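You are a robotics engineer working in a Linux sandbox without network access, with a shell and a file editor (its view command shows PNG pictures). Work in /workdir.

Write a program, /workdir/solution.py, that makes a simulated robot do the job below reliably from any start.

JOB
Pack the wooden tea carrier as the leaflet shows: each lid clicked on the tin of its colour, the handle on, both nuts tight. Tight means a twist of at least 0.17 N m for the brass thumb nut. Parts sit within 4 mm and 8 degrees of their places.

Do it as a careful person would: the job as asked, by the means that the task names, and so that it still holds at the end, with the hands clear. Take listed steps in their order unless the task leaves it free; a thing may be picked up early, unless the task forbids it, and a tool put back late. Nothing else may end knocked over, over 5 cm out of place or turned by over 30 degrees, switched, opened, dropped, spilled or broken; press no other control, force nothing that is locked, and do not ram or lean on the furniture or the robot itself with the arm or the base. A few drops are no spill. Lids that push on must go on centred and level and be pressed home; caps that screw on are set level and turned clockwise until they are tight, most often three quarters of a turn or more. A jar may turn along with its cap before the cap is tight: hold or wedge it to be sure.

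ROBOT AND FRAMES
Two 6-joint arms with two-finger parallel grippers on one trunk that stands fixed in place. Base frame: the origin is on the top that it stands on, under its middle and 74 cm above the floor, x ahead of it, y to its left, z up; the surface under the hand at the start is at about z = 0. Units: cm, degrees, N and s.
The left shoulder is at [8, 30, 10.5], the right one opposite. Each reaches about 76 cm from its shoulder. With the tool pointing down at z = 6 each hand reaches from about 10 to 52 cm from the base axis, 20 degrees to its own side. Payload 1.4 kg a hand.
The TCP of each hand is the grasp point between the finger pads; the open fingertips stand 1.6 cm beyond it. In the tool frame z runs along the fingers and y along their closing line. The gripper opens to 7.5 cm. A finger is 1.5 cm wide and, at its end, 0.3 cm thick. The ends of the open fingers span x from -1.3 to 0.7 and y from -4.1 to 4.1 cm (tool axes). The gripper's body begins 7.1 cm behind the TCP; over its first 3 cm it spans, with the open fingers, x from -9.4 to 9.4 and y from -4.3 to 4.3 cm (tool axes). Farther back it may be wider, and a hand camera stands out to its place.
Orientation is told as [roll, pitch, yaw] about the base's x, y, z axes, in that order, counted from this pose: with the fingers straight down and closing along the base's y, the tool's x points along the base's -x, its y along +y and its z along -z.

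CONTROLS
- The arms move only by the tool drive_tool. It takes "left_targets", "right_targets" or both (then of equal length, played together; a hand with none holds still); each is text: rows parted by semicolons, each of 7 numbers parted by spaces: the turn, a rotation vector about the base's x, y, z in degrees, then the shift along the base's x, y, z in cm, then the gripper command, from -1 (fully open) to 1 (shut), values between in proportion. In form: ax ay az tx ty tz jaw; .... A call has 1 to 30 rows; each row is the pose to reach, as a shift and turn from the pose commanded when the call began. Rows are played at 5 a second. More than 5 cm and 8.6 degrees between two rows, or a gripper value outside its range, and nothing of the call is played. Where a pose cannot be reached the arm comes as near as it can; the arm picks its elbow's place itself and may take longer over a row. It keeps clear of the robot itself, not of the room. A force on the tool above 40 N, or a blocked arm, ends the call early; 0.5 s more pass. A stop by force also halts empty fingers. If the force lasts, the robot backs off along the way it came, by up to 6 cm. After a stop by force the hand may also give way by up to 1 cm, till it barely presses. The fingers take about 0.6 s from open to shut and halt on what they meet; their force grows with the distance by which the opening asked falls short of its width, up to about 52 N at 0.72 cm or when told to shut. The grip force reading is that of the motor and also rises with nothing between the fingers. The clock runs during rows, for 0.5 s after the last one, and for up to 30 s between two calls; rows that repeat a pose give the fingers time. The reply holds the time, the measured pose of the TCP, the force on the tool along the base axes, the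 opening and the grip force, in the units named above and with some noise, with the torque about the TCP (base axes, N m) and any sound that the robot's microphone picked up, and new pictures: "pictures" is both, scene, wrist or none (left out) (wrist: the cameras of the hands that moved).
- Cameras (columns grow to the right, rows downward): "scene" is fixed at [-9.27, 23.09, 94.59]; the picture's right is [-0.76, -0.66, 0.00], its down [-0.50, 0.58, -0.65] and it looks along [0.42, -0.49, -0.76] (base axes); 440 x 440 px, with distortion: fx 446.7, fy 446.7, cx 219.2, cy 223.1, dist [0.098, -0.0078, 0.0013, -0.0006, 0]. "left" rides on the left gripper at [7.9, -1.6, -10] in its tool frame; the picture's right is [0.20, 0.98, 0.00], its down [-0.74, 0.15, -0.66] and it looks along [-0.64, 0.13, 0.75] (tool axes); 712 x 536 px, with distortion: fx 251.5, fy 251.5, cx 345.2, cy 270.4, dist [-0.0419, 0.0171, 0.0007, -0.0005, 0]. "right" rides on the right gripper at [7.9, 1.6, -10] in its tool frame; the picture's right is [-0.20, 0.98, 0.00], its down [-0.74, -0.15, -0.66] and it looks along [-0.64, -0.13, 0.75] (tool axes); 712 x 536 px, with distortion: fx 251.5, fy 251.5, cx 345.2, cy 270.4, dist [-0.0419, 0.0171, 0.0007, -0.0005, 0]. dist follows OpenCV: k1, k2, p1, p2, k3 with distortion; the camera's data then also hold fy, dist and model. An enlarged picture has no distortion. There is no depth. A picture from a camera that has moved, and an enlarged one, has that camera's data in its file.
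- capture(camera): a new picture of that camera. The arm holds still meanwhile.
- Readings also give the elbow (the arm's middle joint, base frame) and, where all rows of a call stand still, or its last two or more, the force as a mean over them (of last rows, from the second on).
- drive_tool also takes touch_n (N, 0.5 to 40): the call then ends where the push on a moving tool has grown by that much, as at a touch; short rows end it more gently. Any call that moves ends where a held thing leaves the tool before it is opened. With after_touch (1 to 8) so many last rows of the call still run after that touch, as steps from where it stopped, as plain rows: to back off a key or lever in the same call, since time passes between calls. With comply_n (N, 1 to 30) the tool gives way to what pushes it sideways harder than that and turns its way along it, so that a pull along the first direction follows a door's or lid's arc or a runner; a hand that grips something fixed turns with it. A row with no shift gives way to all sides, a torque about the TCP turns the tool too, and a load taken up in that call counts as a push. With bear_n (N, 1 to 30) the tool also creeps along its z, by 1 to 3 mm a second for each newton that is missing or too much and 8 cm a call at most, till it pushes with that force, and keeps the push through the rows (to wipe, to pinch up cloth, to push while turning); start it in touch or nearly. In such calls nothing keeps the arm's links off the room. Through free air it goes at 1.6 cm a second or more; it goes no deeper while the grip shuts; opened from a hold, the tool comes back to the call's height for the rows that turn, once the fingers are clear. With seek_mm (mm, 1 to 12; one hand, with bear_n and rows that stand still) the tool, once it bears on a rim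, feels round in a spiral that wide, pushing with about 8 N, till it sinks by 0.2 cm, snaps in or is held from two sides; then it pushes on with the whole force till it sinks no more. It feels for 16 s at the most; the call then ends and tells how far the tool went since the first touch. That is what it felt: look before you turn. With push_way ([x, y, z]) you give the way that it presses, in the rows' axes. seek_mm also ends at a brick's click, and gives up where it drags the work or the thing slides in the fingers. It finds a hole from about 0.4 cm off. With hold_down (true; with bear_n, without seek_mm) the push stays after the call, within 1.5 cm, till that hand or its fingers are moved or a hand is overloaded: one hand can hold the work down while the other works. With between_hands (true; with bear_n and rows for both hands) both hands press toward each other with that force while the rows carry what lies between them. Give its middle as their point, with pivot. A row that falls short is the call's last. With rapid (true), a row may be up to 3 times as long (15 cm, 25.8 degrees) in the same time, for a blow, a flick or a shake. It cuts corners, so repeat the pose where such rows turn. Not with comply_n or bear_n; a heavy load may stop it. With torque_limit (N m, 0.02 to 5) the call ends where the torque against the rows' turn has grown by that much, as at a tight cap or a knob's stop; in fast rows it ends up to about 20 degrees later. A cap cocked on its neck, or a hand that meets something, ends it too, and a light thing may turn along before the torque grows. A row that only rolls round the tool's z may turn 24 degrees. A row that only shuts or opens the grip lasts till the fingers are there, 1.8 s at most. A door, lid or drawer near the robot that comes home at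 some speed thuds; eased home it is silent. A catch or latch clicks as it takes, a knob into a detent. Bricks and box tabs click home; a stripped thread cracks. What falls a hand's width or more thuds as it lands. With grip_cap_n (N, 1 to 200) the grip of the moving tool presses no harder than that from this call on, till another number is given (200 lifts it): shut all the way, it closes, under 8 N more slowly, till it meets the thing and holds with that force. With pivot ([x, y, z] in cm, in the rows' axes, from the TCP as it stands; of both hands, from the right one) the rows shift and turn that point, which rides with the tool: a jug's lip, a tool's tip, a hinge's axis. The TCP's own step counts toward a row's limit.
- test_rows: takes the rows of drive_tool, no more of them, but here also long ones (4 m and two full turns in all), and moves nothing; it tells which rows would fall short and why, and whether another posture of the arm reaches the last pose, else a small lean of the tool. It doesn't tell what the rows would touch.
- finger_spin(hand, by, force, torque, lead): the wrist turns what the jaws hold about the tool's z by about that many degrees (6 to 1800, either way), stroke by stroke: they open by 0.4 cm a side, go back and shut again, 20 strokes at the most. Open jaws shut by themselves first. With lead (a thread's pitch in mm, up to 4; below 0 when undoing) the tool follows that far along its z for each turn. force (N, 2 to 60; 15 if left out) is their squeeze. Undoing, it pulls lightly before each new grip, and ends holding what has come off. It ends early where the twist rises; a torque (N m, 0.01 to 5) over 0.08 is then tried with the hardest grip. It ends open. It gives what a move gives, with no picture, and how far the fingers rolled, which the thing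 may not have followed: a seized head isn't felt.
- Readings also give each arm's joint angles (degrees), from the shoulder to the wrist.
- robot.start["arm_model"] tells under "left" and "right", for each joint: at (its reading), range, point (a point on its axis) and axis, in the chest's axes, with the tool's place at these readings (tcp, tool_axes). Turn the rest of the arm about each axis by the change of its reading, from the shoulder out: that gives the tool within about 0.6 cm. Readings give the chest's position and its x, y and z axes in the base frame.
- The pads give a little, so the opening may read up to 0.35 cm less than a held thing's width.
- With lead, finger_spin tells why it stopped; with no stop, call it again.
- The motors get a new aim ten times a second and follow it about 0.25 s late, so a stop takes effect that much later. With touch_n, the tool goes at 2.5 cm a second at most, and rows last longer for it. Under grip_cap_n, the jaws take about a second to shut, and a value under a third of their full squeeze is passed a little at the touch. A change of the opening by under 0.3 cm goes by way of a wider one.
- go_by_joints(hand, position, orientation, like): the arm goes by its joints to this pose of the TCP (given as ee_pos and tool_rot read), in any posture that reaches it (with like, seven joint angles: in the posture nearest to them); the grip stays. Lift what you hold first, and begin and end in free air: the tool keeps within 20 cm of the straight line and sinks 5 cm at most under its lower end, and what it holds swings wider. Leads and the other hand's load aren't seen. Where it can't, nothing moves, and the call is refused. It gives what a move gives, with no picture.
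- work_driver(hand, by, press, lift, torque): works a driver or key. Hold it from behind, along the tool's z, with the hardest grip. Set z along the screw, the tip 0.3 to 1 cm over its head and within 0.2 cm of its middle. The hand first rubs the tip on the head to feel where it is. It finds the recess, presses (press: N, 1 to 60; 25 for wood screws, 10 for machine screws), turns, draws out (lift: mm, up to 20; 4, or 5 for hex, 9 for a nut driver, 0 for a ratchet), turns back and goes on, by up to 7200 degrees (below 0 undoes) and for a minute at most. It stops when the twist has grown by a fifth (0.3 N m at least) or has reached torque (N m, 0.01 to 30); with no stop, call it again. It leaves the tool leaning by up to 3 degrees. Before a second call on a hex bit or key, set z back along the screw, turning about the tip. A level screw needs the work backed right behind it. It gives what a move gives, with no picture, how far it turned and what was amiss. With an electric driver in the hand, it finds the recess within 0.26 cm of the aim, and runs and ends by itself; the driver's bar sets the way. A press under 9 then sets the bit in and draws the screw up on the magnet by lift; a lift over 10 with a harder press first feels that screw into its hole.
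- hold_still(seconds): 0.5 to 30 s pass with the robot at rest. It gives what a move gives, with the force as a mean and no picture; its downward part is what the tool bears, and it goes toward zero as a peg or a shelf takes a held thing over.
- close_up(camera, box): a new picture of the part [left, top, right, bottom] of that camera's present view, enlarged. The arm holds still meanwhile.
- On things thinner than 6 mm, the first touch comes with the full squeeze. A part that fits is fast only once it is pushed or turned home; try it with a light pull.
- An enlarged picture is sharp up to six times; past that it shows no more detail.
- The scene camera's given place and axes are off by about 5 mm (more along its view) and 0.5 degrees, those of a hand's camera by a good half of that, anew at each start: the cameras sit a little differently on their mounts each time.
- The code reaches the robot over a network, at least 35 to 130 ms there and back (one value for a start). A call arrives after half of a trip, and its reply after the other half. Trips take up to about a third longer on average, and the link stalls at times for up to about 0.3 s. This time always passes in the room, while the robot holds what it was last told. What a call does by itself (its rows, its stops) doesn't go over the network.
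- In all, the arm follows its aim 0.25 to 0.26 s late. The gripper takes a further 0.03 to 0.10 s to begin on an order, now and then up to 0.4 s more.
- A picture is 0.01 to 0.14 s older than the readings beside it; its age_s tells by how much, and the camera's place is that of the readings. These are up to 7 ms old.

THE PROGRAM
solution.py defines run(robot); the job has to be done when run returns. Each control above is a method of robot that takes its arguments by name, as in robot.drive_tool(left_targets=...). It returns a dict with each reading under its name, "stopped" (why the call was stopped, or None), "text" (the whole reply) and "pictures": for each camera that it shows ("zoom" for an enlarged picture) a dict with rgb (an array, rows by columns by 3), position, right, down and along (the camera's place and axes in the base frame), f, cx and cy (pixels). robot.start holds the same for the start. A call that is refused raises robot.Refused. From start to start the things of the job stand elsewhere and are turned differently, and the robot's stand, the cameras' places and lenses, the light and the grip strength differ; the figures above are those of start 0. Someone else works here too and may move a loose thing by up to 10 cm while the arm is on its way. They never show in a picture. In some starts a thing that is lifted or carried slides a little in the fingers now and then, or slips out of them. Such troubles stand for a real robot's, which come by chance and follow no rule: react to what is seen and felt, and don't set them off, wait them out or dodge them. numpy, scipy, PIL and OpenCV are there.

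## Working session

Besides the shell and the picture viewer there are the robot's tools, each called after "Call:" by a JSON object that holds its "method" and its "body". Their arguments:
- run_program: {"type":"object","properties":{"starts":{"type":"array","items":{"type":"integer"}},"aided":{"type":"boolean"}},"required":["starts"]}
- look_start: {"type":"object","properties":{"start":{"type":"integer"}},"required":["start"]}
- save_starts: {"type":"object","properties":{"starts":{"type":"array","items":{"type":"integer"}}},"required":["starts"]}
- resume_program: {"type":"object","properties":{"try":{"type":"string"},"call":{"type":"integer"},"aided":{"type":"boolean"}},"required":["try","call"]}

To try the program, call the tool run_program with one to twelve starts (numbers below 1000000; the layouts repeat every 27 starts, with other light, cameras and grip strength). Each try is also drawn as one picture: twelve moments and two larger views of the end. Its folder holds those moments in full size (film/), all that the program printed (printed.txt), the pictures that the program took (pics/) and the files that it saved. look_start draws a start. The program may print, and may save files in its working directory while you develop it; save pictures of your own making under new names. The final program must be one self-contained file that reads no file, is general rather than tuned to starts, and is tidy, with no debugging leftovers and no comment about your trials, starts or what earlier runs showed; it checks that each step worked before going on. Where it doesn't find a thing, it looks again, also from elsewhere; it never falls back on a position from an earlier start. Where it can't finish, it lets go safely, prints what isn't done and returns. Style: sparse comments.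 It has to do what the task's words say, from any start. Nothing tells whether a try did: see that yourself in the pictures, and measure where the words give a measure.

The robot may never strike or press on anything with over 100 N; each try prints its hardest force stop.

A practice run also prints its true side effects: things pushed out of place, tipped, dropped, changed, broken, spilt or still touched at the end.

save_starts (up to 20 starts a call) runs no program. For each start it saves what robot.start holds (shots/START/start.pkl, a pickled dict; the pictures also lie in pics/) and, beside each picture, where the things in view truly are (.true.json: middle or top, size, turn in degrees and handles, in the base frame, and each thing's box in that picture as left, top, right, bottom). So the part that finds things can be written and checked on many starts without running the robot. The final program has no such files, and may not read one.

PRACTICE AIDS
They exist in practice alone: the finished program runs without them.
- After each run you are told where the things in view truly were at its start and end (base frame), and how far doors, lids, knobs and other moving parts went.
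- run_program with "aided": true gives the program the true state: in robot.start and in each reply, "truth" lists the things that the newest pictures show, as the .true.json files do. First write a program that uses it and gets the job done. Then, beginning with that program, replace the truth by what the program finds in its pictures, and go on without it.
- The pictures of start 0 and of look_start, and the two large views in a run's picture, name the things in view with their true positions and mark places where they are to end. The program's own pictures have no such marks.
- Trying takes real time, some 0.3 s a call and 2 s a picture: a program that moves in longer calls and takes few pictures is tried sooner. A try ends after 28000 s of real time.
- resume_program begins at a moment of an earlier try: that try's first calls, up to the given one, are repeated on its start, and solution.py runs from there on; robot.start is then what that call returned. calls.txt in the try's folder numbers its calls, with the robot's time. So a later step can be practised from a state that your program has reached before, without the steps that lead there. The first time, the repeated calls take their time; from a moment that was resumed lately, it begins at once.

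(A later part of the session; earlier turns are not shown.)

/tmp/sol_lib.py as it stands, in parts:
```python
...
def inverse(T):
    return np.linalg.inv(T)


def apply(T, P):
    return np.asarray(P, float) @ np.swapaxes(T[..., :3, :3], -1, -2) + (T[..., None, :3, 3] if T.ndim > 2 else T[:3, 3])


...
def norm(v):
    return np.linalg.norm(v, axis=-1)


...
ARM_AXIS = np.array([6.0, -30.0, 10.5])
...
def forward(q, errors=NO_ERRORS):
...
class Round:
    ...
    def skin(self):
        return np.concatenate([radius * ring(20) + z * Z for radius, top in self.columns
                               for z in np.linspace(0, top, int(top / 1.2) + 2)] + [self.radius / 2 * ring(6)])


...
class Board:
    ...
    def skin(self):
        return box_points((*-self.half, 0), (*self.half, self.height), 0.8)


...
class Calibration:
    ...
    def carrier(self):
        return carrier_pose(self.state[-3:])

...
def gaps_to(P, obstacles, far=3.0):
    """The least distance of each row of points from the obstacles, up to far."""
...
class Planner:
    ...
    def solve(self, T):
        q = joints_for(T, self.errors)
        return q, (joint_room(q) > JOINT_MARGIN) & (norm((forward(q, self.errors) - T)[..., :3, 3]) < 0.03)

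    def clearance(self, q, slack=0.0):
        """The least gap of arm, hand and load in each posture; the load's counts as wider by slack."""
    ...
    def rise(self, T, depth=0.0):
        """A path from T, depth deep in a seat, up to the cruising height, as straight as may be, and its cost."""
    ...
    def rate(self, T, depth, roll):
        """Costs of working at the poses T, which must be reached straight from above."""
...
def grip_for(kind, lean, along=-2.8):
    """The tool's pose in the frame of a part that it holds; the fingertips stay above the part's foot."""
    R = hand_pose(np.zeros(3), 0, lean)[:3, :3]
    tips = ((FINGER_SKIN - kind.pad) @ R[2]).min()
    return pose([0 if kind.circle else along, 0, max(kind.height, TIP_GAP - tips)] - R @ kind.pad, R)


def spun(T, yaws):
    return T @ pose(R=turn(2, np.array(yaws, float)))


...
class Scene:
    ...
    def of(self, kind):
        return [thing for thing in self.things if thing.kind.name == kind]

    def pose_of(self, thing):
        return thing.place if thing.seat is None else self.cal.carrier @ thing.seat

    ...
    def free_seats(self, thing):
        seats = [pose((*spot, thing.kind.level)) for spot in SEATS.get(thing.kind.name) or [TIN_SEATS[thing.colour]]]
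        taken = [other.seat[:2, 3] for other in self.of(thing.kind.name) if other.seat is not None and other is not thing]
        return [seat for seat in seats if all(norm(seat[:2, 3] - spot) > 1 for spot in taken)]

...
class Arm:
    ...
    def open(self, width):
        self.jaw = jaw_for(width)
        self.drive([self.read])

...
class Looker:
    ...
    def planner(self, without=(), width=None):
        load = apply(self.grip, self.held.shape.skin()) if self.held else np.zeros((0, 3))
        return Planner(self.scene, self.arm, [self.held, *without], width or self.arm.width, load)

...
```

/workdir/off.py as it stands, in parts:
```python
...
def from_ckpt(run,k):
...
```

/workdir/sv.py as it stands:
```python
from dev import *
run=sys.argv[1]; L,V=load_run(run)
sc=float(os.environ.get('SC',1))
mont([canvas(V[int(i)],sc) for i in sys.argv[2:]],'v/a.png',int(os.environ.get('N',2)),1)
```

```bash
cd /workdir; for s in 66 58; do echo "== $s"; grep -n -B9 -A3 "MISHAP the.*\(slipped\|stopped\)" runs/023_start$s/notes.txt | cut -c1-190; done
```

```text
== 66
476-   carrier #83 0.86 96 [ 0.12 -0.14 -0.01 -0.19 -0.1  -0.05] [0.05 0.04 0.05 0.14 0.16 0.23]
477-      settle [-1.46  1.98 -0.27] 34.7
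478-      settle [-1.    0.43 -0.34] 2.5
479-      settle [-0.35 -0.41 -0.44] 2.1
480-      settle [ 0.19 -0.43 -0.38] 1.3
481-      settle [ 0.16 -0.37 -0.28] 0.8
482-      settle [ 0.15 -0.41 -0.29] 1.3
483-      settle [ 0.13 -0.36 -0.25] 1.2
484-   >> call 372 drive_tool t 639.2 [17.68, -26.54, 8.28] [0.1, -1.1, 6.1] | stops so far: 1, the hardest at 42 N / stopped in row 2 (right hand): the force on the tool passed its limit at
485:MISHAP the arm was stopped (stopped in row 2 (right hand): the force on the tool passed its limit at 42 N (the readings are from after the stop); the commanded pose is now the measured o
486-put red tin cost 0.31 q [-107.   23.  105.   64.   62.   61.] [-107.   14.   88.   87.   62.   62.]
487-   cross gap 2.12
488-   >> call 373 drive_tool t 650.2 [28.97, -38.61, 20.32] [-1.6, 1.1, -2.3] | stops so far: 1, the hardest at 42 N
--
546-      settle [ 0.06  0.06 -0.32] 0.2
547-   >> call 418 drive_tool t 736.0 [9.23, -61.75, 5.55] [-0.1, -0.6, 1.1] | stops so far: 1, the hardest at 42 N
548-      settle [-0.01 -0.    0.01] 0.2
549-   >> call 419 drive_tool t 737.6 [9.22, -61.72, 5.48] [0.1, 1.6, 0.3] | stops so far: 1, the hardest at 42 N
550-   shut 4.61 21.2 [-0.    0.03 -0.08 -0.08 -0.08  0.19]
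551-put red tin cost 4.61 q [  3. -28. 141.  67.  91.  46.] [  3. -36. 119.  87.  91.  46.]
552-   cross gap 1.23
553-   >> call 422 drive_tool t 743.1 [15.06, -54.36, 24.63] [0.1, -0.6, -0.5] | stops so far: 1, the hardest at 42 N
554-   >> call 423 drive_tool t 746.2 [19.01, -31.65, 22.21] [0.5, 0.0, 1.3] | heard: thud / stops so far: 1, the hardest at 42 N / stopped in row 13 (right hand): the held thing left the to
555:MISHAP the red tin slipped out
556-   >> call 424 drive_tool t 747.2 [19.07, -31.69, 22.27] [0.5, 0.4, -1.3] | stops so far: 1, the hardest at 42 N
557-   >> call 425 drive_tool t 748.2 [19.07, -31.69, 22.28] [0.7, -0.8, -0.9] | stops so far: 1, the hardest at 42 N
558-CHECKPOINT 10 call 425 done 7
== 58
329-      near nut 0.74
330-      settle [-0.09  0.17 -0.57] 0.3
331-      settle [-0.   -0.    0.14] 0.3
332-      settle [-0.01 -0.02  0.13] 0.3
333-      settle [0.04 0.02 0.03] 0.4
334-   shut 4.59 24.6 [-0.05 -0.06  0.08  0.06 -0.19 -0.33]
335-put red tin cost 2.46 q [-45. -24. 138.  53.  94.  13.] [-45. -23. 112.  77.  95.  14.]
336-   cross gap 2.24
337-   >> call 253 drive_tool t 456.8 [12.4, -70.5, 13.78] [-0.3, 1.2, -1.7] | stopped in row 9 (right hand): the held thing left the tool; the commanded pose is now the measured one
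338:MISHAP the red tin slipped out
339-CHECKPOINT 8 call 255 done 7
340-   cross gap 3.0
341-   cross gap 3.0
--
453-      near nut 0.88
454-   locate #88 yellow tin 0.76 [ 0.05 -0.05  0.    0.    0.   -0.  ]
455-      near yellow lid 0.87
456-      settle [-0.06 -0.05 -0.26] 0.3
457-      settle [ 0.03 -0.03 -0.03] 0.4
458-   shut 4.57 24.3 [ 0.02 -0.02 -0.07  0.12 -0.12 -0.34]
459-put yellow tin cost 0.35 q [-45.  11. 108.  59.  92.   6.] [-45.  10.  84.  84.  92.   6.]
460-   cross gap 2.46
461-   >> call 348 drive_tool t 617.7 [15.51, -58.08, 16.24] [-0.3, 0.0, 0.7] | stopped in row 11 (right hand): the held thing left the tool; the commanded pose is now the measured one
462:MISHAP the yellow tin slipped out
463-CHECKPOINT 12 call 350 done 10
464-   cross gap 3.0
465-   cross gap 3.0
```

```bash
cd /workdir && cat lg.py; for s in 57 54; do echo "== $s"; grep -n -B7 -A2 "MISHAP the nut" runs/023_start$s/notes.txt | cut -c1-190; done
```

```text
import pickle,sys,numpy as np
np.set_printoptions(precision=2,suppress=True,linewidth=200)
L=pickle.load(open(sys.argv[1]+'/log.pkl','rb'))
a=int(sys.argv[2]); b=int(sys.argv[3]) if len(sys.argv)>3 else None
for e in L[a:b]:
    kw=dict(e['kw']); rows=kw.pop('right_targets','').split(';')
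    print(e['call'],e['name'],kw,len(rows),'['+rows[-1]+']','t',e.get('time_s'),e.get('right_ee_pos'),e.get('right_tool_rot'),'F',e.get('right_force'),'T',e.get('right_wrist_torque'),'w',e.get('right_grip_width'),e.get('right_grip_force'),(e.get('stopped') or '')[:70])
== 57
641-      settle [ 0.03 -0.08 -0.36] 0.4
642-      settle [ 0.01 -0.04 -0.03] 0.3
643-   shut 2.38 39.9 [ 0.01 -0.06 -0.1   0.01  0.02  0.22]
644-put nut cost 4.93 q [21.  2. 99. 82. 91.  2.] [21.  2. 93. 87. 91.  2.]
645-   cross gap 1.91
646-   grip #126 0.95 36 [-0.11 -0.02 -0.09 -0.03  0.67 -0.  ]
647-   carrier #126 0.85 139 [ 0.05  0.08 -0.    0.03 -0.02  0.18] [0.03 0.01 0.02 0.09 0.14 0.13]
648:MISHAP the nut can't be put in place in this grip
649-put nut cost 0.11 q [-61.  15. 112.  55.  92.   3.] [-60.   9.  85.  86.  92.   3.]
650-   cross gap 1.89
--
743-      settle [ 0.01 -0.02 -0.33] 0.1
744-      settle [ 0.01 -0.08  0.01] 0.2
745-   shut 2.39 40.4 [ 0.    0.04 -0.08  0.19  0.18  0.05]
746-put nut cost 4.83 q [-26.   4.  97.  82.  92.  15.] [-26.   2.  92.  86.  92.  15.]
747-   cross gap 1.88
748-   grip #146 0.89 36 [-0.03 -0.02 -0.09 -0.04  1.02  0.  ]
749-   carrier #146 0.98 116 [-0.03  0.01 -0.01  0.01  0.06 -0.  ] [0.02 0.02 0.05 0.15 0.15 0.13]
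750:MISHAP the nut can't be put in place in this grip
751-put nut cost 0.11 q [-61.  15. 112.  55.  92.   3.] [-60.   9.  84.  86.  92.   3.]
752-   cross gap 1.94
753-   grip #147 0.93 34 [-0.01 -0.01  0.01 -0.05  0.37 -0.  ]
754-   carrier #147 1.0 44 [ 0.01 -0.07 -0.01 -0.08 -0.03  0.03] [0.1  0.01 0.1  0.23 0.19 0.13]
755-put nut cost 0.06 q [-61.  15. 112.  54.  92.   3.] [-60.  10.  84.  87.  92.   3.]
756-   >> call 640 drive_tool t 1215.0 [18.81, -53.63, 4.51] [-0.5, 0.8, -0.2] | stopped in row 12 (right hand): the held thing left the tool; the commanded pose is now the measured one
757:MISHAP the nut slipped out
758-CHECKPOINT 19 call 642 done 17
759-   cross gap 3.0
== 54
622-pick nut [ 43.39 -22.63] cost 0.39 q [11. 37. 79. 63. 91.  1.] [11. 31. 54. 87. 91.  1.]
623-   cross gap 2.69
624-   locate #122 nut 0.92 [-0.06 -0.09  0.    0.    0.   -0.  ]
625-   locate #123 nut 0.86 [-0.03  0.09  0.    0.    0.   -0.  ]
626-      settle [-0.05 -0.02 -0.41] 0.4
627-      settle [ 0.05 -0.01  0.07] 0.4
628-   shut 2.43 40.7 [-0.01  0.04 -0.22  0.09  0.15 -0.01]
629:MISHAP the nut can't be put in place in this grip
630-put nut cost 0.0 q [-25.  16. 111.  52.  91.  -2.] [-25.  12.  81.  86.  91.  -2.]
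631-   cross gap 3.0
```

```bash
cd /workdir && sed -n 455,477p runs/023_start66/notes.txt | cut -c1-170; python3 lg.py runs/023_start66 352 373 | cut -c1-250; python3 lg.py runs/023_start66 420 425 | cut -c1-250; python3 lg.py runs/023_start58 251 255 | cut -c1-250;  python3 lg.py runs/023_start58 346 350 | cut -c1-250; python3 lg.py runs/023_start57 638 642 | cut -c1-250
```

```text
      settle [0.07 0.01 0.01] 0.2
      settle [0.   0.   0.04] 0.3
   lower 1.39 [-0.28  0.22  1.45] [-0.6 -0.8  0.7]
   lower 0.84 [-0.28  0.23  0.91] [-0.3 -0.7  0.7]
   lower 0.29 [-0.28  0.22  0.52] [0.4 0.  9.2]
   lower 0.05 [-0.29  0.21  0.47] [ 1.1  0.1 15.7]
   grip #82 0.71 78 [ 0.1  -0.03 -0.18  0.17 -0.8   0.  ]
   regrip 0.78 71 [-0.53 -0.01  0.15  0.25 -5.56 -0.03]
   carrier #82 0.93 105 [ 0.04 -0.11 -0.01 -0.11 -0.02 -0.14] [0.05 0.04 0.05 0.14 0.16 0.22]
      settle [ 0.28 -0.15 -0.13] 0.7
      settle [ 0.13 -0.09 -0.1 ] 0.5
      settle [ 0.14 -0.07 -0.09] 0.4
      settle [ 0.11 -0.05 -0.1 ] 0.6
      settle [ 0.11 -0.05 -0.08] 0.6
      settle [ 0.17 -0.05  0.  ] 1.2
      settle [ 0.11 -0.06 -0.04] 0.6
   lower 1.42 [-0.58  0.54  1.59] [-2.9 -0.7 16.9]
   lower 0.87 [-1.26  1.04  1.02] [-2.8  4.6 15.5]
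   lower 0.32 [-1.46  1.06  0.8 ] [-0.7  3.  26.7]
   grip #83 0.45 42 [-0.09 -0.08 -0.1  -0.04 -2.57  0.  ]
   regrip 0.83 107 [ -2.98  -0.02  -0.51  -0.09 -36.26   0.03]
   carrier #83 0.86 96 [ 0.12 -0.14 -0.01 -0.19 -0.1  -0.05] [0.05 0.04 0.05 0.14 0.16 0.23]
      settle [-1.46  1.98 -0.27] 34.7
352 capture {'camera': 'right'} 1 [] t None None None F None T None w None None 
353 drive_tool {} 1 [-0.011 0.006 -0.001 0.277 -0.148 -0.130 1.000] t 614.8 [18.16, -27.31, 7.63] [-1.2, -4.3, -43.0] F [-2.0, 2.2, 3.2] T [0.0, -0.1, -0.02] w 4.59 25.6 
354 drive_tool {} 1 [-0.007 0.004 -0.000 0.133 -0.095 -0.104 1.000] t 615.6 [18.17, -27.35, 7.61] [-1.2, -4.0, -43.0] F [-1.3, 0.8, 7.3] T [0.06, -0.07, 0.01] w 4.59 25.0 
355 drive_tool {} 1 [-0.005 0.003 -0.000 0.138 -0.072 -0.088 1.000] t 616.4 [18.22, -27.39, 7.62] [-1.2, -3.7, -42.9] F [-2.2, 0.7, 8.3] T [0.04, -0.12, -0.01] w 4.59 25.3 
356 drive_tool {} 1 [-0.004 0.002 -0.000 0.105 -0.049 -0.101 1.000] t 617.2 [18.22, -27.39, 7.6] [-1.2, -3.6, -43.0] F [-1.3, 1.0, 10.6] T [0.08, -0.18, -0.04] w 4.59 25.8 
357 drive_tool {} 1 [-0.004 0.002 -0.000 0.109 -0.055 -0.083 1.000] t 618.1 [18.2, -27.41, 7.51] [-1.4, -3.1, -42.9] F [-1.1, -0.1, 12.0] T [0.11, -0.19, 0.03] w 4.59 25.5 
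358 drive_tool {} 1 [-0.250 -1.133 -0.197 0.079 -0.032 0.012 1.000] t 618.9 [18.19, -27.42, 7.56] [-0.7, -3.5, -43.2] F [-0.7, 0.4, 12.6] T [0.13, -0.18, -0.04] w 4.59 25.4 
359 drive_tool {} 1 [-0.004 0.002 -0.000 0.114 -0.062 -0.046 1.000] t 619.7 [18.19, -27.42, 7.5] [-0.9, -3.2, -43.1] F [-1.2, 0.4, 13.5] T [0.1, -0.19, 0.02] w 4.59 25.8 
360 drive_tool {} 2 [0.000 0.000 0.000 -0.002 0.001 -0.550 1.000] t 620.8 [17.69, -27.08, 7.11] [-0.8, -2.0, -43.3] F [-2.9, -0.7, 16.9] T [0.14, -0.32, 0.01] w 4.62 27.7 
361 drive_tool {} 2 [0.000 0.000 0.000 -0.002 0.001 -0.550 1.000] t 621.8 [17.12, -26.67, 6.52] [-0.9, -0.1, -43.1] F [-2.8, 4.6, 15.5] T [-0.36, -0.03, 0.17] w 4.59 27.3 
362 drive_tool {} 2 [0.000 0.001 0.000 -0.002 0.001 -0.550 1.000] t 622.8 [16.95, -26.66, 6.3] [-1.1, 0.2, -43.0] F [-0.7, 3.0, 26.7] T [-0.31, -0.09, 0.08] w 4.6 26.7 
363 drive_tool {} 5 [-0.000 -0.001 -0.000 0.005 -0.002 1.649 1.000] t 624.4 [17.8, -27.32, 7.16] [-1.6, -2.5, -43.0] F [-2.3, 1.0, 1.7] T [0.08, 0.13, -0.01] w 4.6 26.1 
364 capture {'camera': 'right'} 1 [] t None None None F None T None w None None 
365 drive_tool {} 23 [25.341 23.909 -0.144 0.211 0.036 0.312 1.000] t 632.6 [18.87, -27.6, 7.81] [1.0, 29.9, -43.2] F [-2.3, 1.2, -0.5] T [-0.03, -0.01, 0.02] w 4.6 26.3 
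366 drive_tool {} 2 [1.498 1.835 0.794 -0.859 0.316 -0.338 1.000] t 633.6 [18.34, -26.99, 7.9] [2.2, 33.2, -43.2] F [4.6, -5.4, 14.9] T [-0.19, -0.28, -0.1] w 4.6 26.2 
367 drive_tool {} 2 [-1.484 0.100 1.447 -0.329 -0.294 -0.428 1.000] t 634.6 [17.87, -26.93, 7.84] [1.2, 33.4, -42.9] F [5.8, -4.8, 18.5] T [-0.23, -0.34, -0.04] w 4.6 25.7 
368 drive_tool {} 1 [-1.002 -0.622 0.607 0.141 -0.354 -0.368 1.000] t 635.5 [17.89, -26.96, 7.75] [1.0, 33.0, -42.8] F [6.5, -7.4, 20.1] T [-0.09, -0.45, -0.13] w 4.6 26.1 
369 drive_tool {} 1 [-0.607 -0.442 0.398 0.121 -0.324 -0.278 1.000] t 636.3 [17.9, -26.95, 7.75] [1.3, 33.4, -42.7] F [7.5, -2.0, 20.1] T [-0.39, -0.4, 0.03] w 4.6 26.5 
370 drive_tool {} 1 [-1.063 -0.567 0.461 0.111 -0.334 -0.278 1.000] t 637.1 [17.91, -27.0, 7.71] [1.4, 33.2, -42.8] F [9.9, -0.7, 22.7] T [-0.59, -0.4, 0.21] w 4.6 26.1 
371 drive_tool {} 1 [-0.990 -0.361 0.614 0.101 -0.284 -0.238 1.000] t 638.0 [17.85, -27.02, 7.7] [0.9, 33.2, -42.7] F [7.9, -3.0, 25.6] T [-0.38, -0.58, -0.06] w 4.6 25.8 
372 drive_tool {} 2 [0.001 0.003 0.000 -0.002 -0.003 -0.552 1.000] t 639.2 [17.68, -26.54, 8.28] [1.6, 35.1, -43.4] F [0.1, -1.1, 6.1] T [-0.04, -0.1, -0.03] w 4.6 26.0 stopped in row 2 (right hand): the force on the tool passed its limit 
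420 test_rows {} 8 [-0.086 -2.146 -36.418 7.674 35.144 0.283 -0.440] t None None None F None T None w None None 
421 test_rows {} 8 [0.256 -1.947 -21.423 7.701 35.116 0.290 -0.440] t None None None F None T None w None None 
422 drive_tool {} 16 [-13.988 -9.213 -6.432 5.823 7.357 19.238 1.000] t 743.1 [15.06, -54.36, 24.63] [-13.5, -10.0, -13.0] F [0.1, -0.6, -0.5] T [-0.05, -0.01, 0.06] w 4.61 20.7 
423 drive_tool {} 16 [19.436 -8.198 -27.815 2.171 27.856 -7.949 1.000] t 746.2 [19.01, -31.65, 22.21] [8.6, -21.8, -38.1] F [0.5, 0.0, 1.3] T [0.01, 0.03, 0.0] w 1.69 0.1 stopped in row 13 (right hand): the held thing left the tool; the comm
424 drive_tool {} 1 [0.000 0.000 0.000 0.000 0.000 0.000 0.323] t 747.2 [19.07, -31.69, 22.27] [8.6, -21.8, -38.1] F [0.5, 0.4, -1.3] T [-0.06, -0.01, -0.03] w 2.57 0.1 
251 drive_tool {'grip_cap_n': 25} 1 [0.000 0.000 0.000 0.000 0.000 0.000 1.000] t 453.6 [12.2, -70.63, 5.76] [-2.0, -15.3, -82.3] F [0.6, 1.1, 0.3] T [-0.01, 0.03, -0.03] w 4.59 24.6 
252 test_rows {} 8 [0.837 -0.675 23.833 5.880 28.128 0.345 -0.440] t None None None F None T None w None None 
253 drive_tool {} 26 [0.845 -0.703 23.834 6.218 28.009 11.277 1.000] t 456.8 [12.4, -70.5, 13.78] [-2.1, -15.0, -82.3] F [-0.3, 1.2, -1.7] T [-0.02, -0.01, 0.01] w 1.64 0.0 stopped in row 9 (right hand): the held thing left the tool; the comma
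254 drive_tool {} 1 [0.000 0.000 0.000 0.000 0.000 0.000 0.336] t 457.8 [12.4, -70.57, 13.9] [-2.0, -15.3, -82.3] F [-0.4, 3.0, -1.2] T [-0.01, -0.01, -0.02] w 2.52 0.0 
346 drive_tool {} 1 [-0.001 0.009 -0.000 -0.067 -0.054 -0.257 -0.653] t 613.3 [15.33, -58.22, 5.31] [-2.1, -3.1, -67.5] F [0.3, 0.4, 1.0] T [0.01, -0.01, -0.04] w 6.19 0.0 
347 drive_tool {'grip_cap_n': 25} 1 [0.000 0.000 0.000 0.000 0.000 0.000 1.000] t 614.8 [15.38, -58.27, 5.21] [-2.1, -2.8, -67.5] F [0.2, -0.9, 0.4] T [-0.02, 0.03, 0.0] w 4.57 24.3 
348 drive_tool {} 18 [0.545 -0.572 16.364 10.480 8.665 11.603 1.000] t 617.7 [15.51, -58.08, 16.24] [-2.2, -2.9, -67.5] F [-0.3, 0.0, 0.7] T [0.0, -0.03, -0.03] w 1.49 0.1 stopped in row 11 (right hand): the held thing left the tool; the comm
349 drive_tool {} 1 [0.000 0.000 0.000 0.000 0.000 0.000 0.376] t 618.7 [15.49, -58.07, 16.24] [-2.1, -2.9, -67.6] F [-0.1, 0.6, -0.3] T [0.0, 0.01, 0.01] w 2.28 0.2 
638 drive_tool {} 11 [-1.066 -0.329 -23.566 -8.409 -13.932 0.169 1.000] t 1211.2 [19.0, -53.4, 16.92] [-2.2, -0.6, -64.1] F [0.1, -0.1, 0.2] T [0.05, 0.0, 0.04] w 2.39 39.6 
639 capture {'camera': 'right'} 1 [] t None None None F None T None w None None 
640 drive_tool {} 12 [1.617 0.814 0.312 -0.131 -0.259 -12.428 1.000] t 1215.0 [18.81, -53.63, 4.51] [-2.3, 1.2, -63.5] F [-0.5, 0.8, -0.2] T [0.01, 0.05, 0.0] w 0.0 37.0 stopped in row 12 (right hand): the held thing left the tool; the comm
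641 drive_tool {} 1 [0.000 0.000 0.000 0.000 0.000 0.000 0.773] t 1215.9 [18.82, -53.63, 4.51] [-2.3, 1.2, -63.4] F [0.2, 0.1, -0.2] T [0.04, -0.03, -0.01] w 0.81 0.0 
```

```bash
cd /workdir && SC=0.9 python3 sv.py runs/023_start66 81 82 83 84
```

```text
(no output)
```

View /workdir/v/a.png

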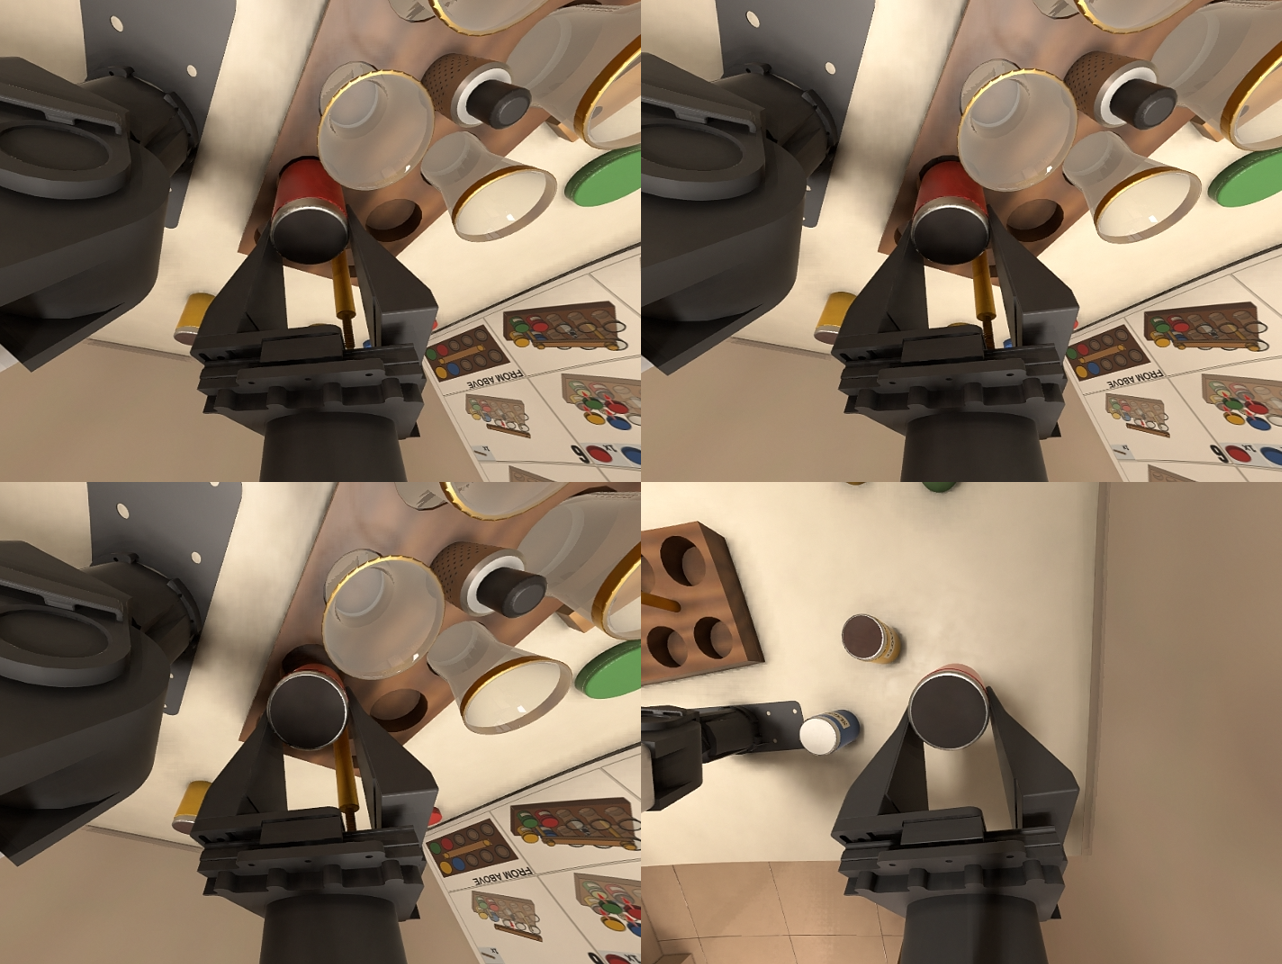

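```bash
cd /workdir && sed -n 436,456p runs/023_start66/notes.txt | cut -c1-150; cat > t29.py <<'EOF'
import glob,re,numpy as np
for run in sorted(glob.glob('runs/02[1-9]*')):
    try: L=open(run+'/notes.txt').read().split('\n')
    except: continue
    out=[];name=None;first=False
    for i,l in enumerate(L):
        if l.startswith('pick '): name=l[5:l.index('[')].strip(); first=True
        if l.startswith('   grip') and first:
            first=False
            if L[i+1].startswith('   regrip') and float(L[i+1].split()[1])>float(l.split()[2])+.1: l=L[i+1]
            d=np.array(l[l.index('[')+1:l.index(']')].split(),float)
            if abs(d[2])>.22 or abs(d[4])>3 or abs(d[0])>.3: out.append(f"{name}:x{d[0]:.2f},z{d[2]:.2f},r{d[4]:.0f}")
    print(run[5:],out)
EOF
python3 t29.py
```

```text
      settle [-0.04  0.04 -0.05] 0.6
      settle [-0.03  0.04 -0.05] 0.6
   lower 1.48 [-0.07  0.03  1.51] [ 0.2 -0.2  0.1]
   lower 0.93 [-0.09  0.06  0.9 ] [ 0.8 -0.8  0.3]
   lower 0.38 [-0.11  0.08  0.49] [ 0.7 -2.8  6.9]
   lower 0.05 [-0.06  0.07  0.31] [-1.6 -1.7 16.1]
   grip #80 0.79 87 [ 0.15  0.02 -0.07  0.04  1.14  0.  ]
   carrier #80 0.91 100 [-0.01  0.01 -0.01 -0.02  0.04 -0.01] [0.05 0.05 0.05 0.14 0.16 0.22]
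      settle [ 0.1  -0.23 -0.01] 1.6
      settle [ 0.04  0.01 -0.07] 0.3
   lower 1.5 [-0.06 -0.02  1.54] [ 0.4  0.  -0.1]
   lower 0.95 [-0.   -0.01  1.02] [-0.1  0.5 -0.2]
   lower 0.4 [-0.13 -0.03  0.43] [-0.3  0.4  2. ]
   lower 0.05 [-0.1  -0.05  0.37] [-1.5  1.5 11.3]
   grip #81 0.74 80 [ 0.19 -0.02 -0.13  0.33  0.98  0.  ]
   regrip 0.83 90 [-0.18 -0.04  0.07  0.04 -1.55 -0.01]
   carrier #81 0.95 105 [-0.03  0.01 -0.   -0.04  0.04  0.09] [0.05 0.04 0.05 0.14 0.16 0.22]
      settle [ 0.22 -0.24 -0.13] 0.9
      settle [ 0.03  0.09 -0.1 ] 0.2
      settle [0.07 0.01 0.01] 0.2
      settle [0.   0.   0.04] 0.3
021_start12 []
021_start14 ['glass:x0.04,z-0.26,r1']
021_start2 ['red tin:x-0.04,z-0.23,r-1']
021_start5 ['infuser:x-0.23,z-0.45,r1']
022_start33 []
023_start54 []
023_start55 ['infuser:x0.03,z-0.39,r1', 'glass:x0.03,z-0.24,r0']
023_start57 ['yellow tin:x0.10,z-0.28,r0']
023_start58 ['glass:x-0.03,z-0.25,r0']
023_start60 []
023_start66 ['glass:x-0.08,z-0.23,r-0']
```

View /workdir/runs/023_start58/film.png

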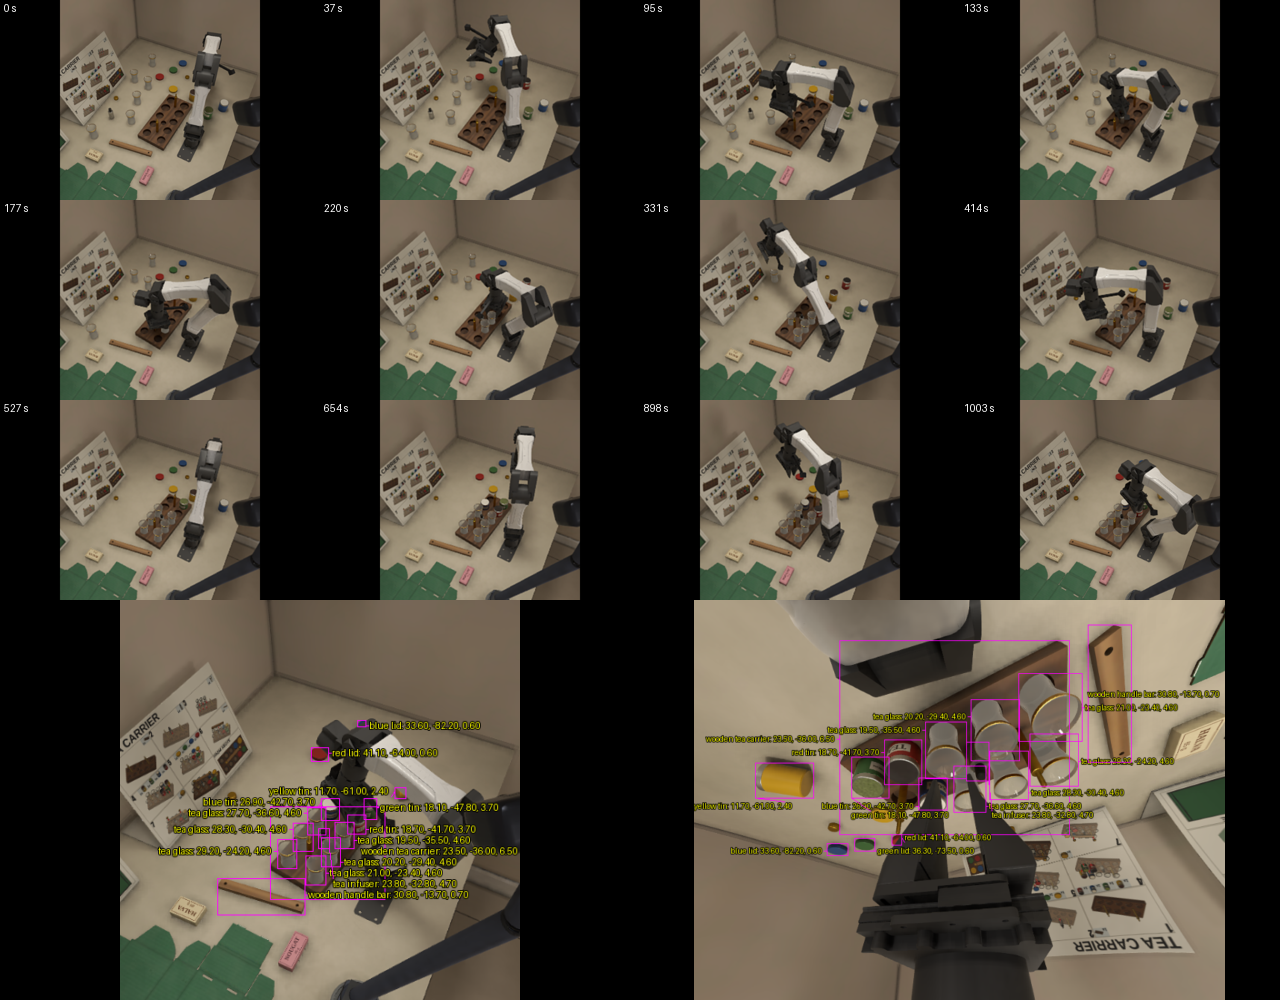

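```bash
cd /workdir && grep -n "fetch nut\|put nut\|CHECKPOINT 1[6-9]" runs/023_start5[457]/notes.txt runs/023_start60/notes.txt | cut -c9-140; cat > t30.py <<'EOF'
from off import *
for run,k in (('023_start57',16),('023_start54',17)):
    job=from_ckpt('runs/'+run,k); sc=job.scene
    nut=[t for t in sc.of('nut') if t.seat is None][0]
    for seat in sc.free_seats(nut):
        target=sc.cal.carrier@seat; grip=grip_for(nut.kind,0)
        below=[o for o in sc.things if o.seat is not None and norm(sc.pose_of(o)[:2,3]-target[:2,3])<1]
        p=job.planner([nut,*below],nut.kind.width+.7); p.load=apply(inverse(grip),nut.shape.skin())
        T=spun(target,nut.kind.yaws)@grip; r=p.rate(T,nut.kind.rim,35); i=r.argmin()
        q,ok=p.solve(T[i]); path,pen=p.rise(T[i],nut.kind.rim)
        print(run,target[:3,3],round(norm(target[:2,3]-ARM_AXIS[:2]),1),r[i].round(2),q.round(),pen)
        if path is not None: print(p.clearance(path,np.inf).round(2),gaps_to(apply(forward(path,p.errors),p.load),p.obstacles).round(2))
EOF
python3 t30.py
```

```text
_start54/notes.txt:574:CHECKPOINT 16 call 417 done 15
_start54/notes.txt:620:CHECKPOINT 17 call 456 done 16
_start54/notes.txt:621:fetch nut picks [0.39] puts [3.99] 0 0.06
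_start54/notes.txt:630:put nut cost 0.0 q [-25.  16. 111.  52.  91.  -2.] [-25.  12.  81.  86.  91.  -2.]
_start54/notes.txt:634:put nut cost 0.0 q [-25.  15. 112.  52.  91.  -2.] [-25.  11.  82.  85.  91.  -2.]
_start54/notes.txt:636:CHECKPOINT 18 call 472 done 16
_start54/notes.txt:637:fetch nut picks [0.62] puts [3.99] 0 0.62
_start54/notes.txt:645:put nut cost 3.29 q [ 10.  -6. 106.  79.  91.  -2.] [ 10.  -6. 100.  85.  91.  -2.]
_start54/notes.txt:649:put nut cost 3.16 q [ 11.  -7. 107.  79.  90.  -8.] [ 11.  -7. 101.  84.  90.  -8.]
_start54/notes.txt:722:CHECKPOINT 19 call 592 done 17
_start54/notes.txt:723:fetch nut picks [0.] puts [3.72] 0 0.0
_start54/notes.txt:731:put nut cost 3.34 q [ 57.   8.  91.  80.  90. -30.] [ 57.   9.  85.  85.  90. -30.]
_start54/notes.txt:735:put nut cost 3.22 q [ 57.   7.  92.  78.  89. -31.] [ 57.   8.  86.  84.  89. -31.]
_start55/notes.txt:607:CHECKPOINT 16 call 491 done 16
_start55/notes.txt:608:fetch nut picks [0.78] puts [3.99] 0 0.45
_start55/notes.txt:616:put nut cost 2.9 q [-30.  -7. 107.  80.  90.  -1.] [-30.  -6. 101.  85.  90.  -1.]
_start55/notes.txt:620:put nut cost 3.01 q [-30.  -9. 108.  79.  90.  -1.] [-30.  -8. 102.  84.  90.  -1.]
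_start55/notes.txt:676:CHECKPOINT 17 call 595 done 17
_start55/notes.txt:677:fetch nut picks [0.93] puts [3.99] 0 0.37
_start55/notes.txt:686:put nut cost 2.58 q [ 24.  -5. 105.  80.  89.   0.] [24. -4. 99. 85. 89.  0.]
_start55/notes.txt:690:put nut cost 2.8 q [ 24.  -6. 106.  79.  89.   0.] [ 24.  -6. 100.  84.  89.   0.]
_start55/notes.txt:753:CHECKPOINT 18 call 706 done 18
_start57/notes.txt:634:CHECKPOINT 16 call 488 done 16
_start57/notes.txt:635:fetch nut picks [1.14] puts [4.05] 0 0.2
_start57/notes.txt:644:put nut cost 4.93 q [21.  2. 99. 82. 91.  2.] [21.  2. 93. 87. 91.  2.]
_start57/notes.txt:649:put nut cost 0.11 q [-61.  15. 112.  55.  92.   3.] [-60.   9.  85.  86.  92.   3.]
_start57/notes.txt:653:put nut cost 0.06 q [-61.  14. 113.  54.  92.   3.] [-60.   9.  84.  86.  92.   3.]
_start57/notes.txt:658:CHECKPOINT 17 call 510 done 16
_start57/notes.txt:659:fetch nut picks [1.77] puts [4.05] 0 0.0
_start57/notes.txt:671:put nut cost 3.53 q [18.  2. 99. 82. 91. 21.] [18.  2. 93. 87. 91. 21.]
_start57/notes.txt:675:put nut cost 4.37 q [18.  1. 99. 81. 91. 21.] [18.  1. 94. 86. 91. 21.]
_start57/notes.txt:737:CHECKPOINT 18 call 626 done 17
_start57/notes.txt:738:fetch nut picks [0.11] puts [4.05] 0 0.11
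_start57/notes.txt:746:put nut cost 4.83 q [-26.   4.  97.  82.  92.  15.] [-26.   2.  92.  86.  92.  15.]
_start57/notes.txt:751:put nut cost 0.11 q [-61.  15. 112.  55.  92.   3.] [-60.   9.  84.  86.  92.   3.]
_start57/notes.txt:755:put nut cost 0.06 q [-61.  15. 112.  54.  92.   3.] [-60.  10.  84.  87.  92.   3.]
_start57/notes.txt:758:CHECKPOINT 19 call 642 done 17
_start57/notes.txt:762:fetch nut picks [0.11] puts [4.05] 0 0.11
_start57/notes.txt:770:put nut cost 4.1 q [-23.   4.  97.  82.  92.   2.] [-23.   4.  91.  87.  92.   2.]
_start57/notes.txt:774:put nut cost 4.51 q [-23.   3.  98.  81.  92.   2.] [-23.   3.  92.  87.  92.   2.]
_start60/notes.txt:617:CHECKPOINT 16 call 468 done 16
_start60/notes.txt:618:fetch nut picks [0.53] puts [4.17] 0 0.25
_start60/notes.txt:626:put nut cost 5.25 q [ 29.  -5. 106.  82.  90.  -0.] [ 29.  -6. 101.  87.  90.  -0.]
_start60/notes.txt:630:put nut cost 4.36 q [ 23.  -7. 108.  82.  90.  31.] [ 23.  -8. 103.  86.  90.  31.]
_start60/notes.txt:687:CHECKPOINT 17 call 573 done 17
_start60/notes.txt:688:fetch nut picks [0.67] puts [4.15] 0 0.14
_start60/notes.txt:696:put nut cost 3.82 q [-24.   2.  99.  83.  90.  30.] [-24.   1.  94.  86.  90.  30.]
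_start60/notes.txt:700:put nut cost 3.31 q [-18.   3.  98.  82.  90.  -2.] [-18.   2.  93.  87.  90.  -2.]
_start60/notes.txt:774:CHECKPOINT 18 call 696 done 18
023_start57 [ 28.198 -21.205  12.14 ] 23.9 3.99 [21.  3. 98. 82. 91.  2.] 0.05555555555555555
[0.27 0.9  1.52 1.92 2.42] [0.02 0.32 0.63 1.22 1.82]
023_start57 [ 28.223 -39.805  12.14 ] 24.3 3.99 [-23.   4.  97.  82.  92.   2.] 0.05555555555555555
[0.27 0.9  1.52 1.92 2.42] [0.02 0.32 0.63 1.22 1.82]
023_start54 [22.187 -8.174 12.14 ] 27.2 3.72 [ 57.   8.  91.  79.  90. -30.] 0.0
[0.31 0.91 1.52 1.92 2.42] [0.02 0.32 0.63 1.22 1.83]
023_start54 [ 25.38  -26.498  12.14 ] 19.7 3.99 [ 10.  -7. 107.  79.  91.  -2.] 0.0
[0.27 0.9  1.52 1.92 2.42] [0.02 0.32 0.63 1.22 1.83]
```

```bash
cd /workdir && cat > st.py <<'EOF'
import glob,re,sys,numpy as np,collections
for run in sorted(sum((glob.glob('runs/'+a+'*') for a in sys.argv[1:]),[])):
    try: L=open(run+'/notes.txt').read().split('\n')
    except: continue
    out=[];name=None;n=0;prev='';big=0;seat=[];hs=[]
    for i,l in enumerate(L):
        if l.startswith('fetch '): name=l[6:l.index('picks')].strip(); n=0; big=0; seat=[];hs=[]
        if l.startswith('   lower'):
            if not prev.startswith('   lower'): n+=1
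            f=np.array(l[l.rindex('[')+1:-1].split(),float); big=max(big,np.abs(f).max())
            if not L[i+1].startswith(('   lower','   >>')): hs.append(l[l.index('[')+1:l.index(']')].split()[2])
        if l.startswith('   seated'): seat.append(l.split()[2])
        if not l.startswith('   >>'): prev=l
        if l.startswith('CHECKPOINT') and name:
            if n>1 or big>13 or len(seat)>1 or (seat and float(seat[-1])<.6): out.append(f"{name}:aims{n} h{hs} F{big:.0f} seated{seat}".replace("'",""))
            name=None
    print(run[5:],*out,sep='\n     ')
EOF
python3 st.py 021 023
```

```text
021_start12
     green tin:aims1 h[0.1] F2 seated[0.73, 0.71]
021_start14
     infuser:aims1 h[0.02] F14 seated[0.79]
     green tin:aims1 h[0.22] F1 seated[0.76, 0.75]
021_start2
     red tin:aims1 h[0.11] F5 seated[0.58, 0.64]
     green tin:aims1 h[0.05] F3 seated[0.57]
021_start5
     glass:aims1 h[0.04] F1 seated[0.82, 0.89]
     nut:aims2 h[0.45, 0.44] F6 seated[0.86]
023_start54
     green tin:aims1 h[0.1] F2 seated[0.7, 0.8]
023_start55
     red tin:aims1 h[0.11] F2 seated[0.61, 0.73]
     blue lid:aims1 h[-0.09] F9 seated[0.58]
023_start57
023_start58
     green tin:aims1 h[0.15] F3 seated[0.8, 0.8]
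     blue tin:aims1 h[0.15] F3 seated[0.59]
023_start60
     green tin:aims1 h[0.19] F1 seated[0.72, 0.8]
023_start66
     red tin:aims8 h[0.45, 0.41, 0.32, 0.41, 0.31, 0.37, 0.47, 0.8] F27 seated[]
```

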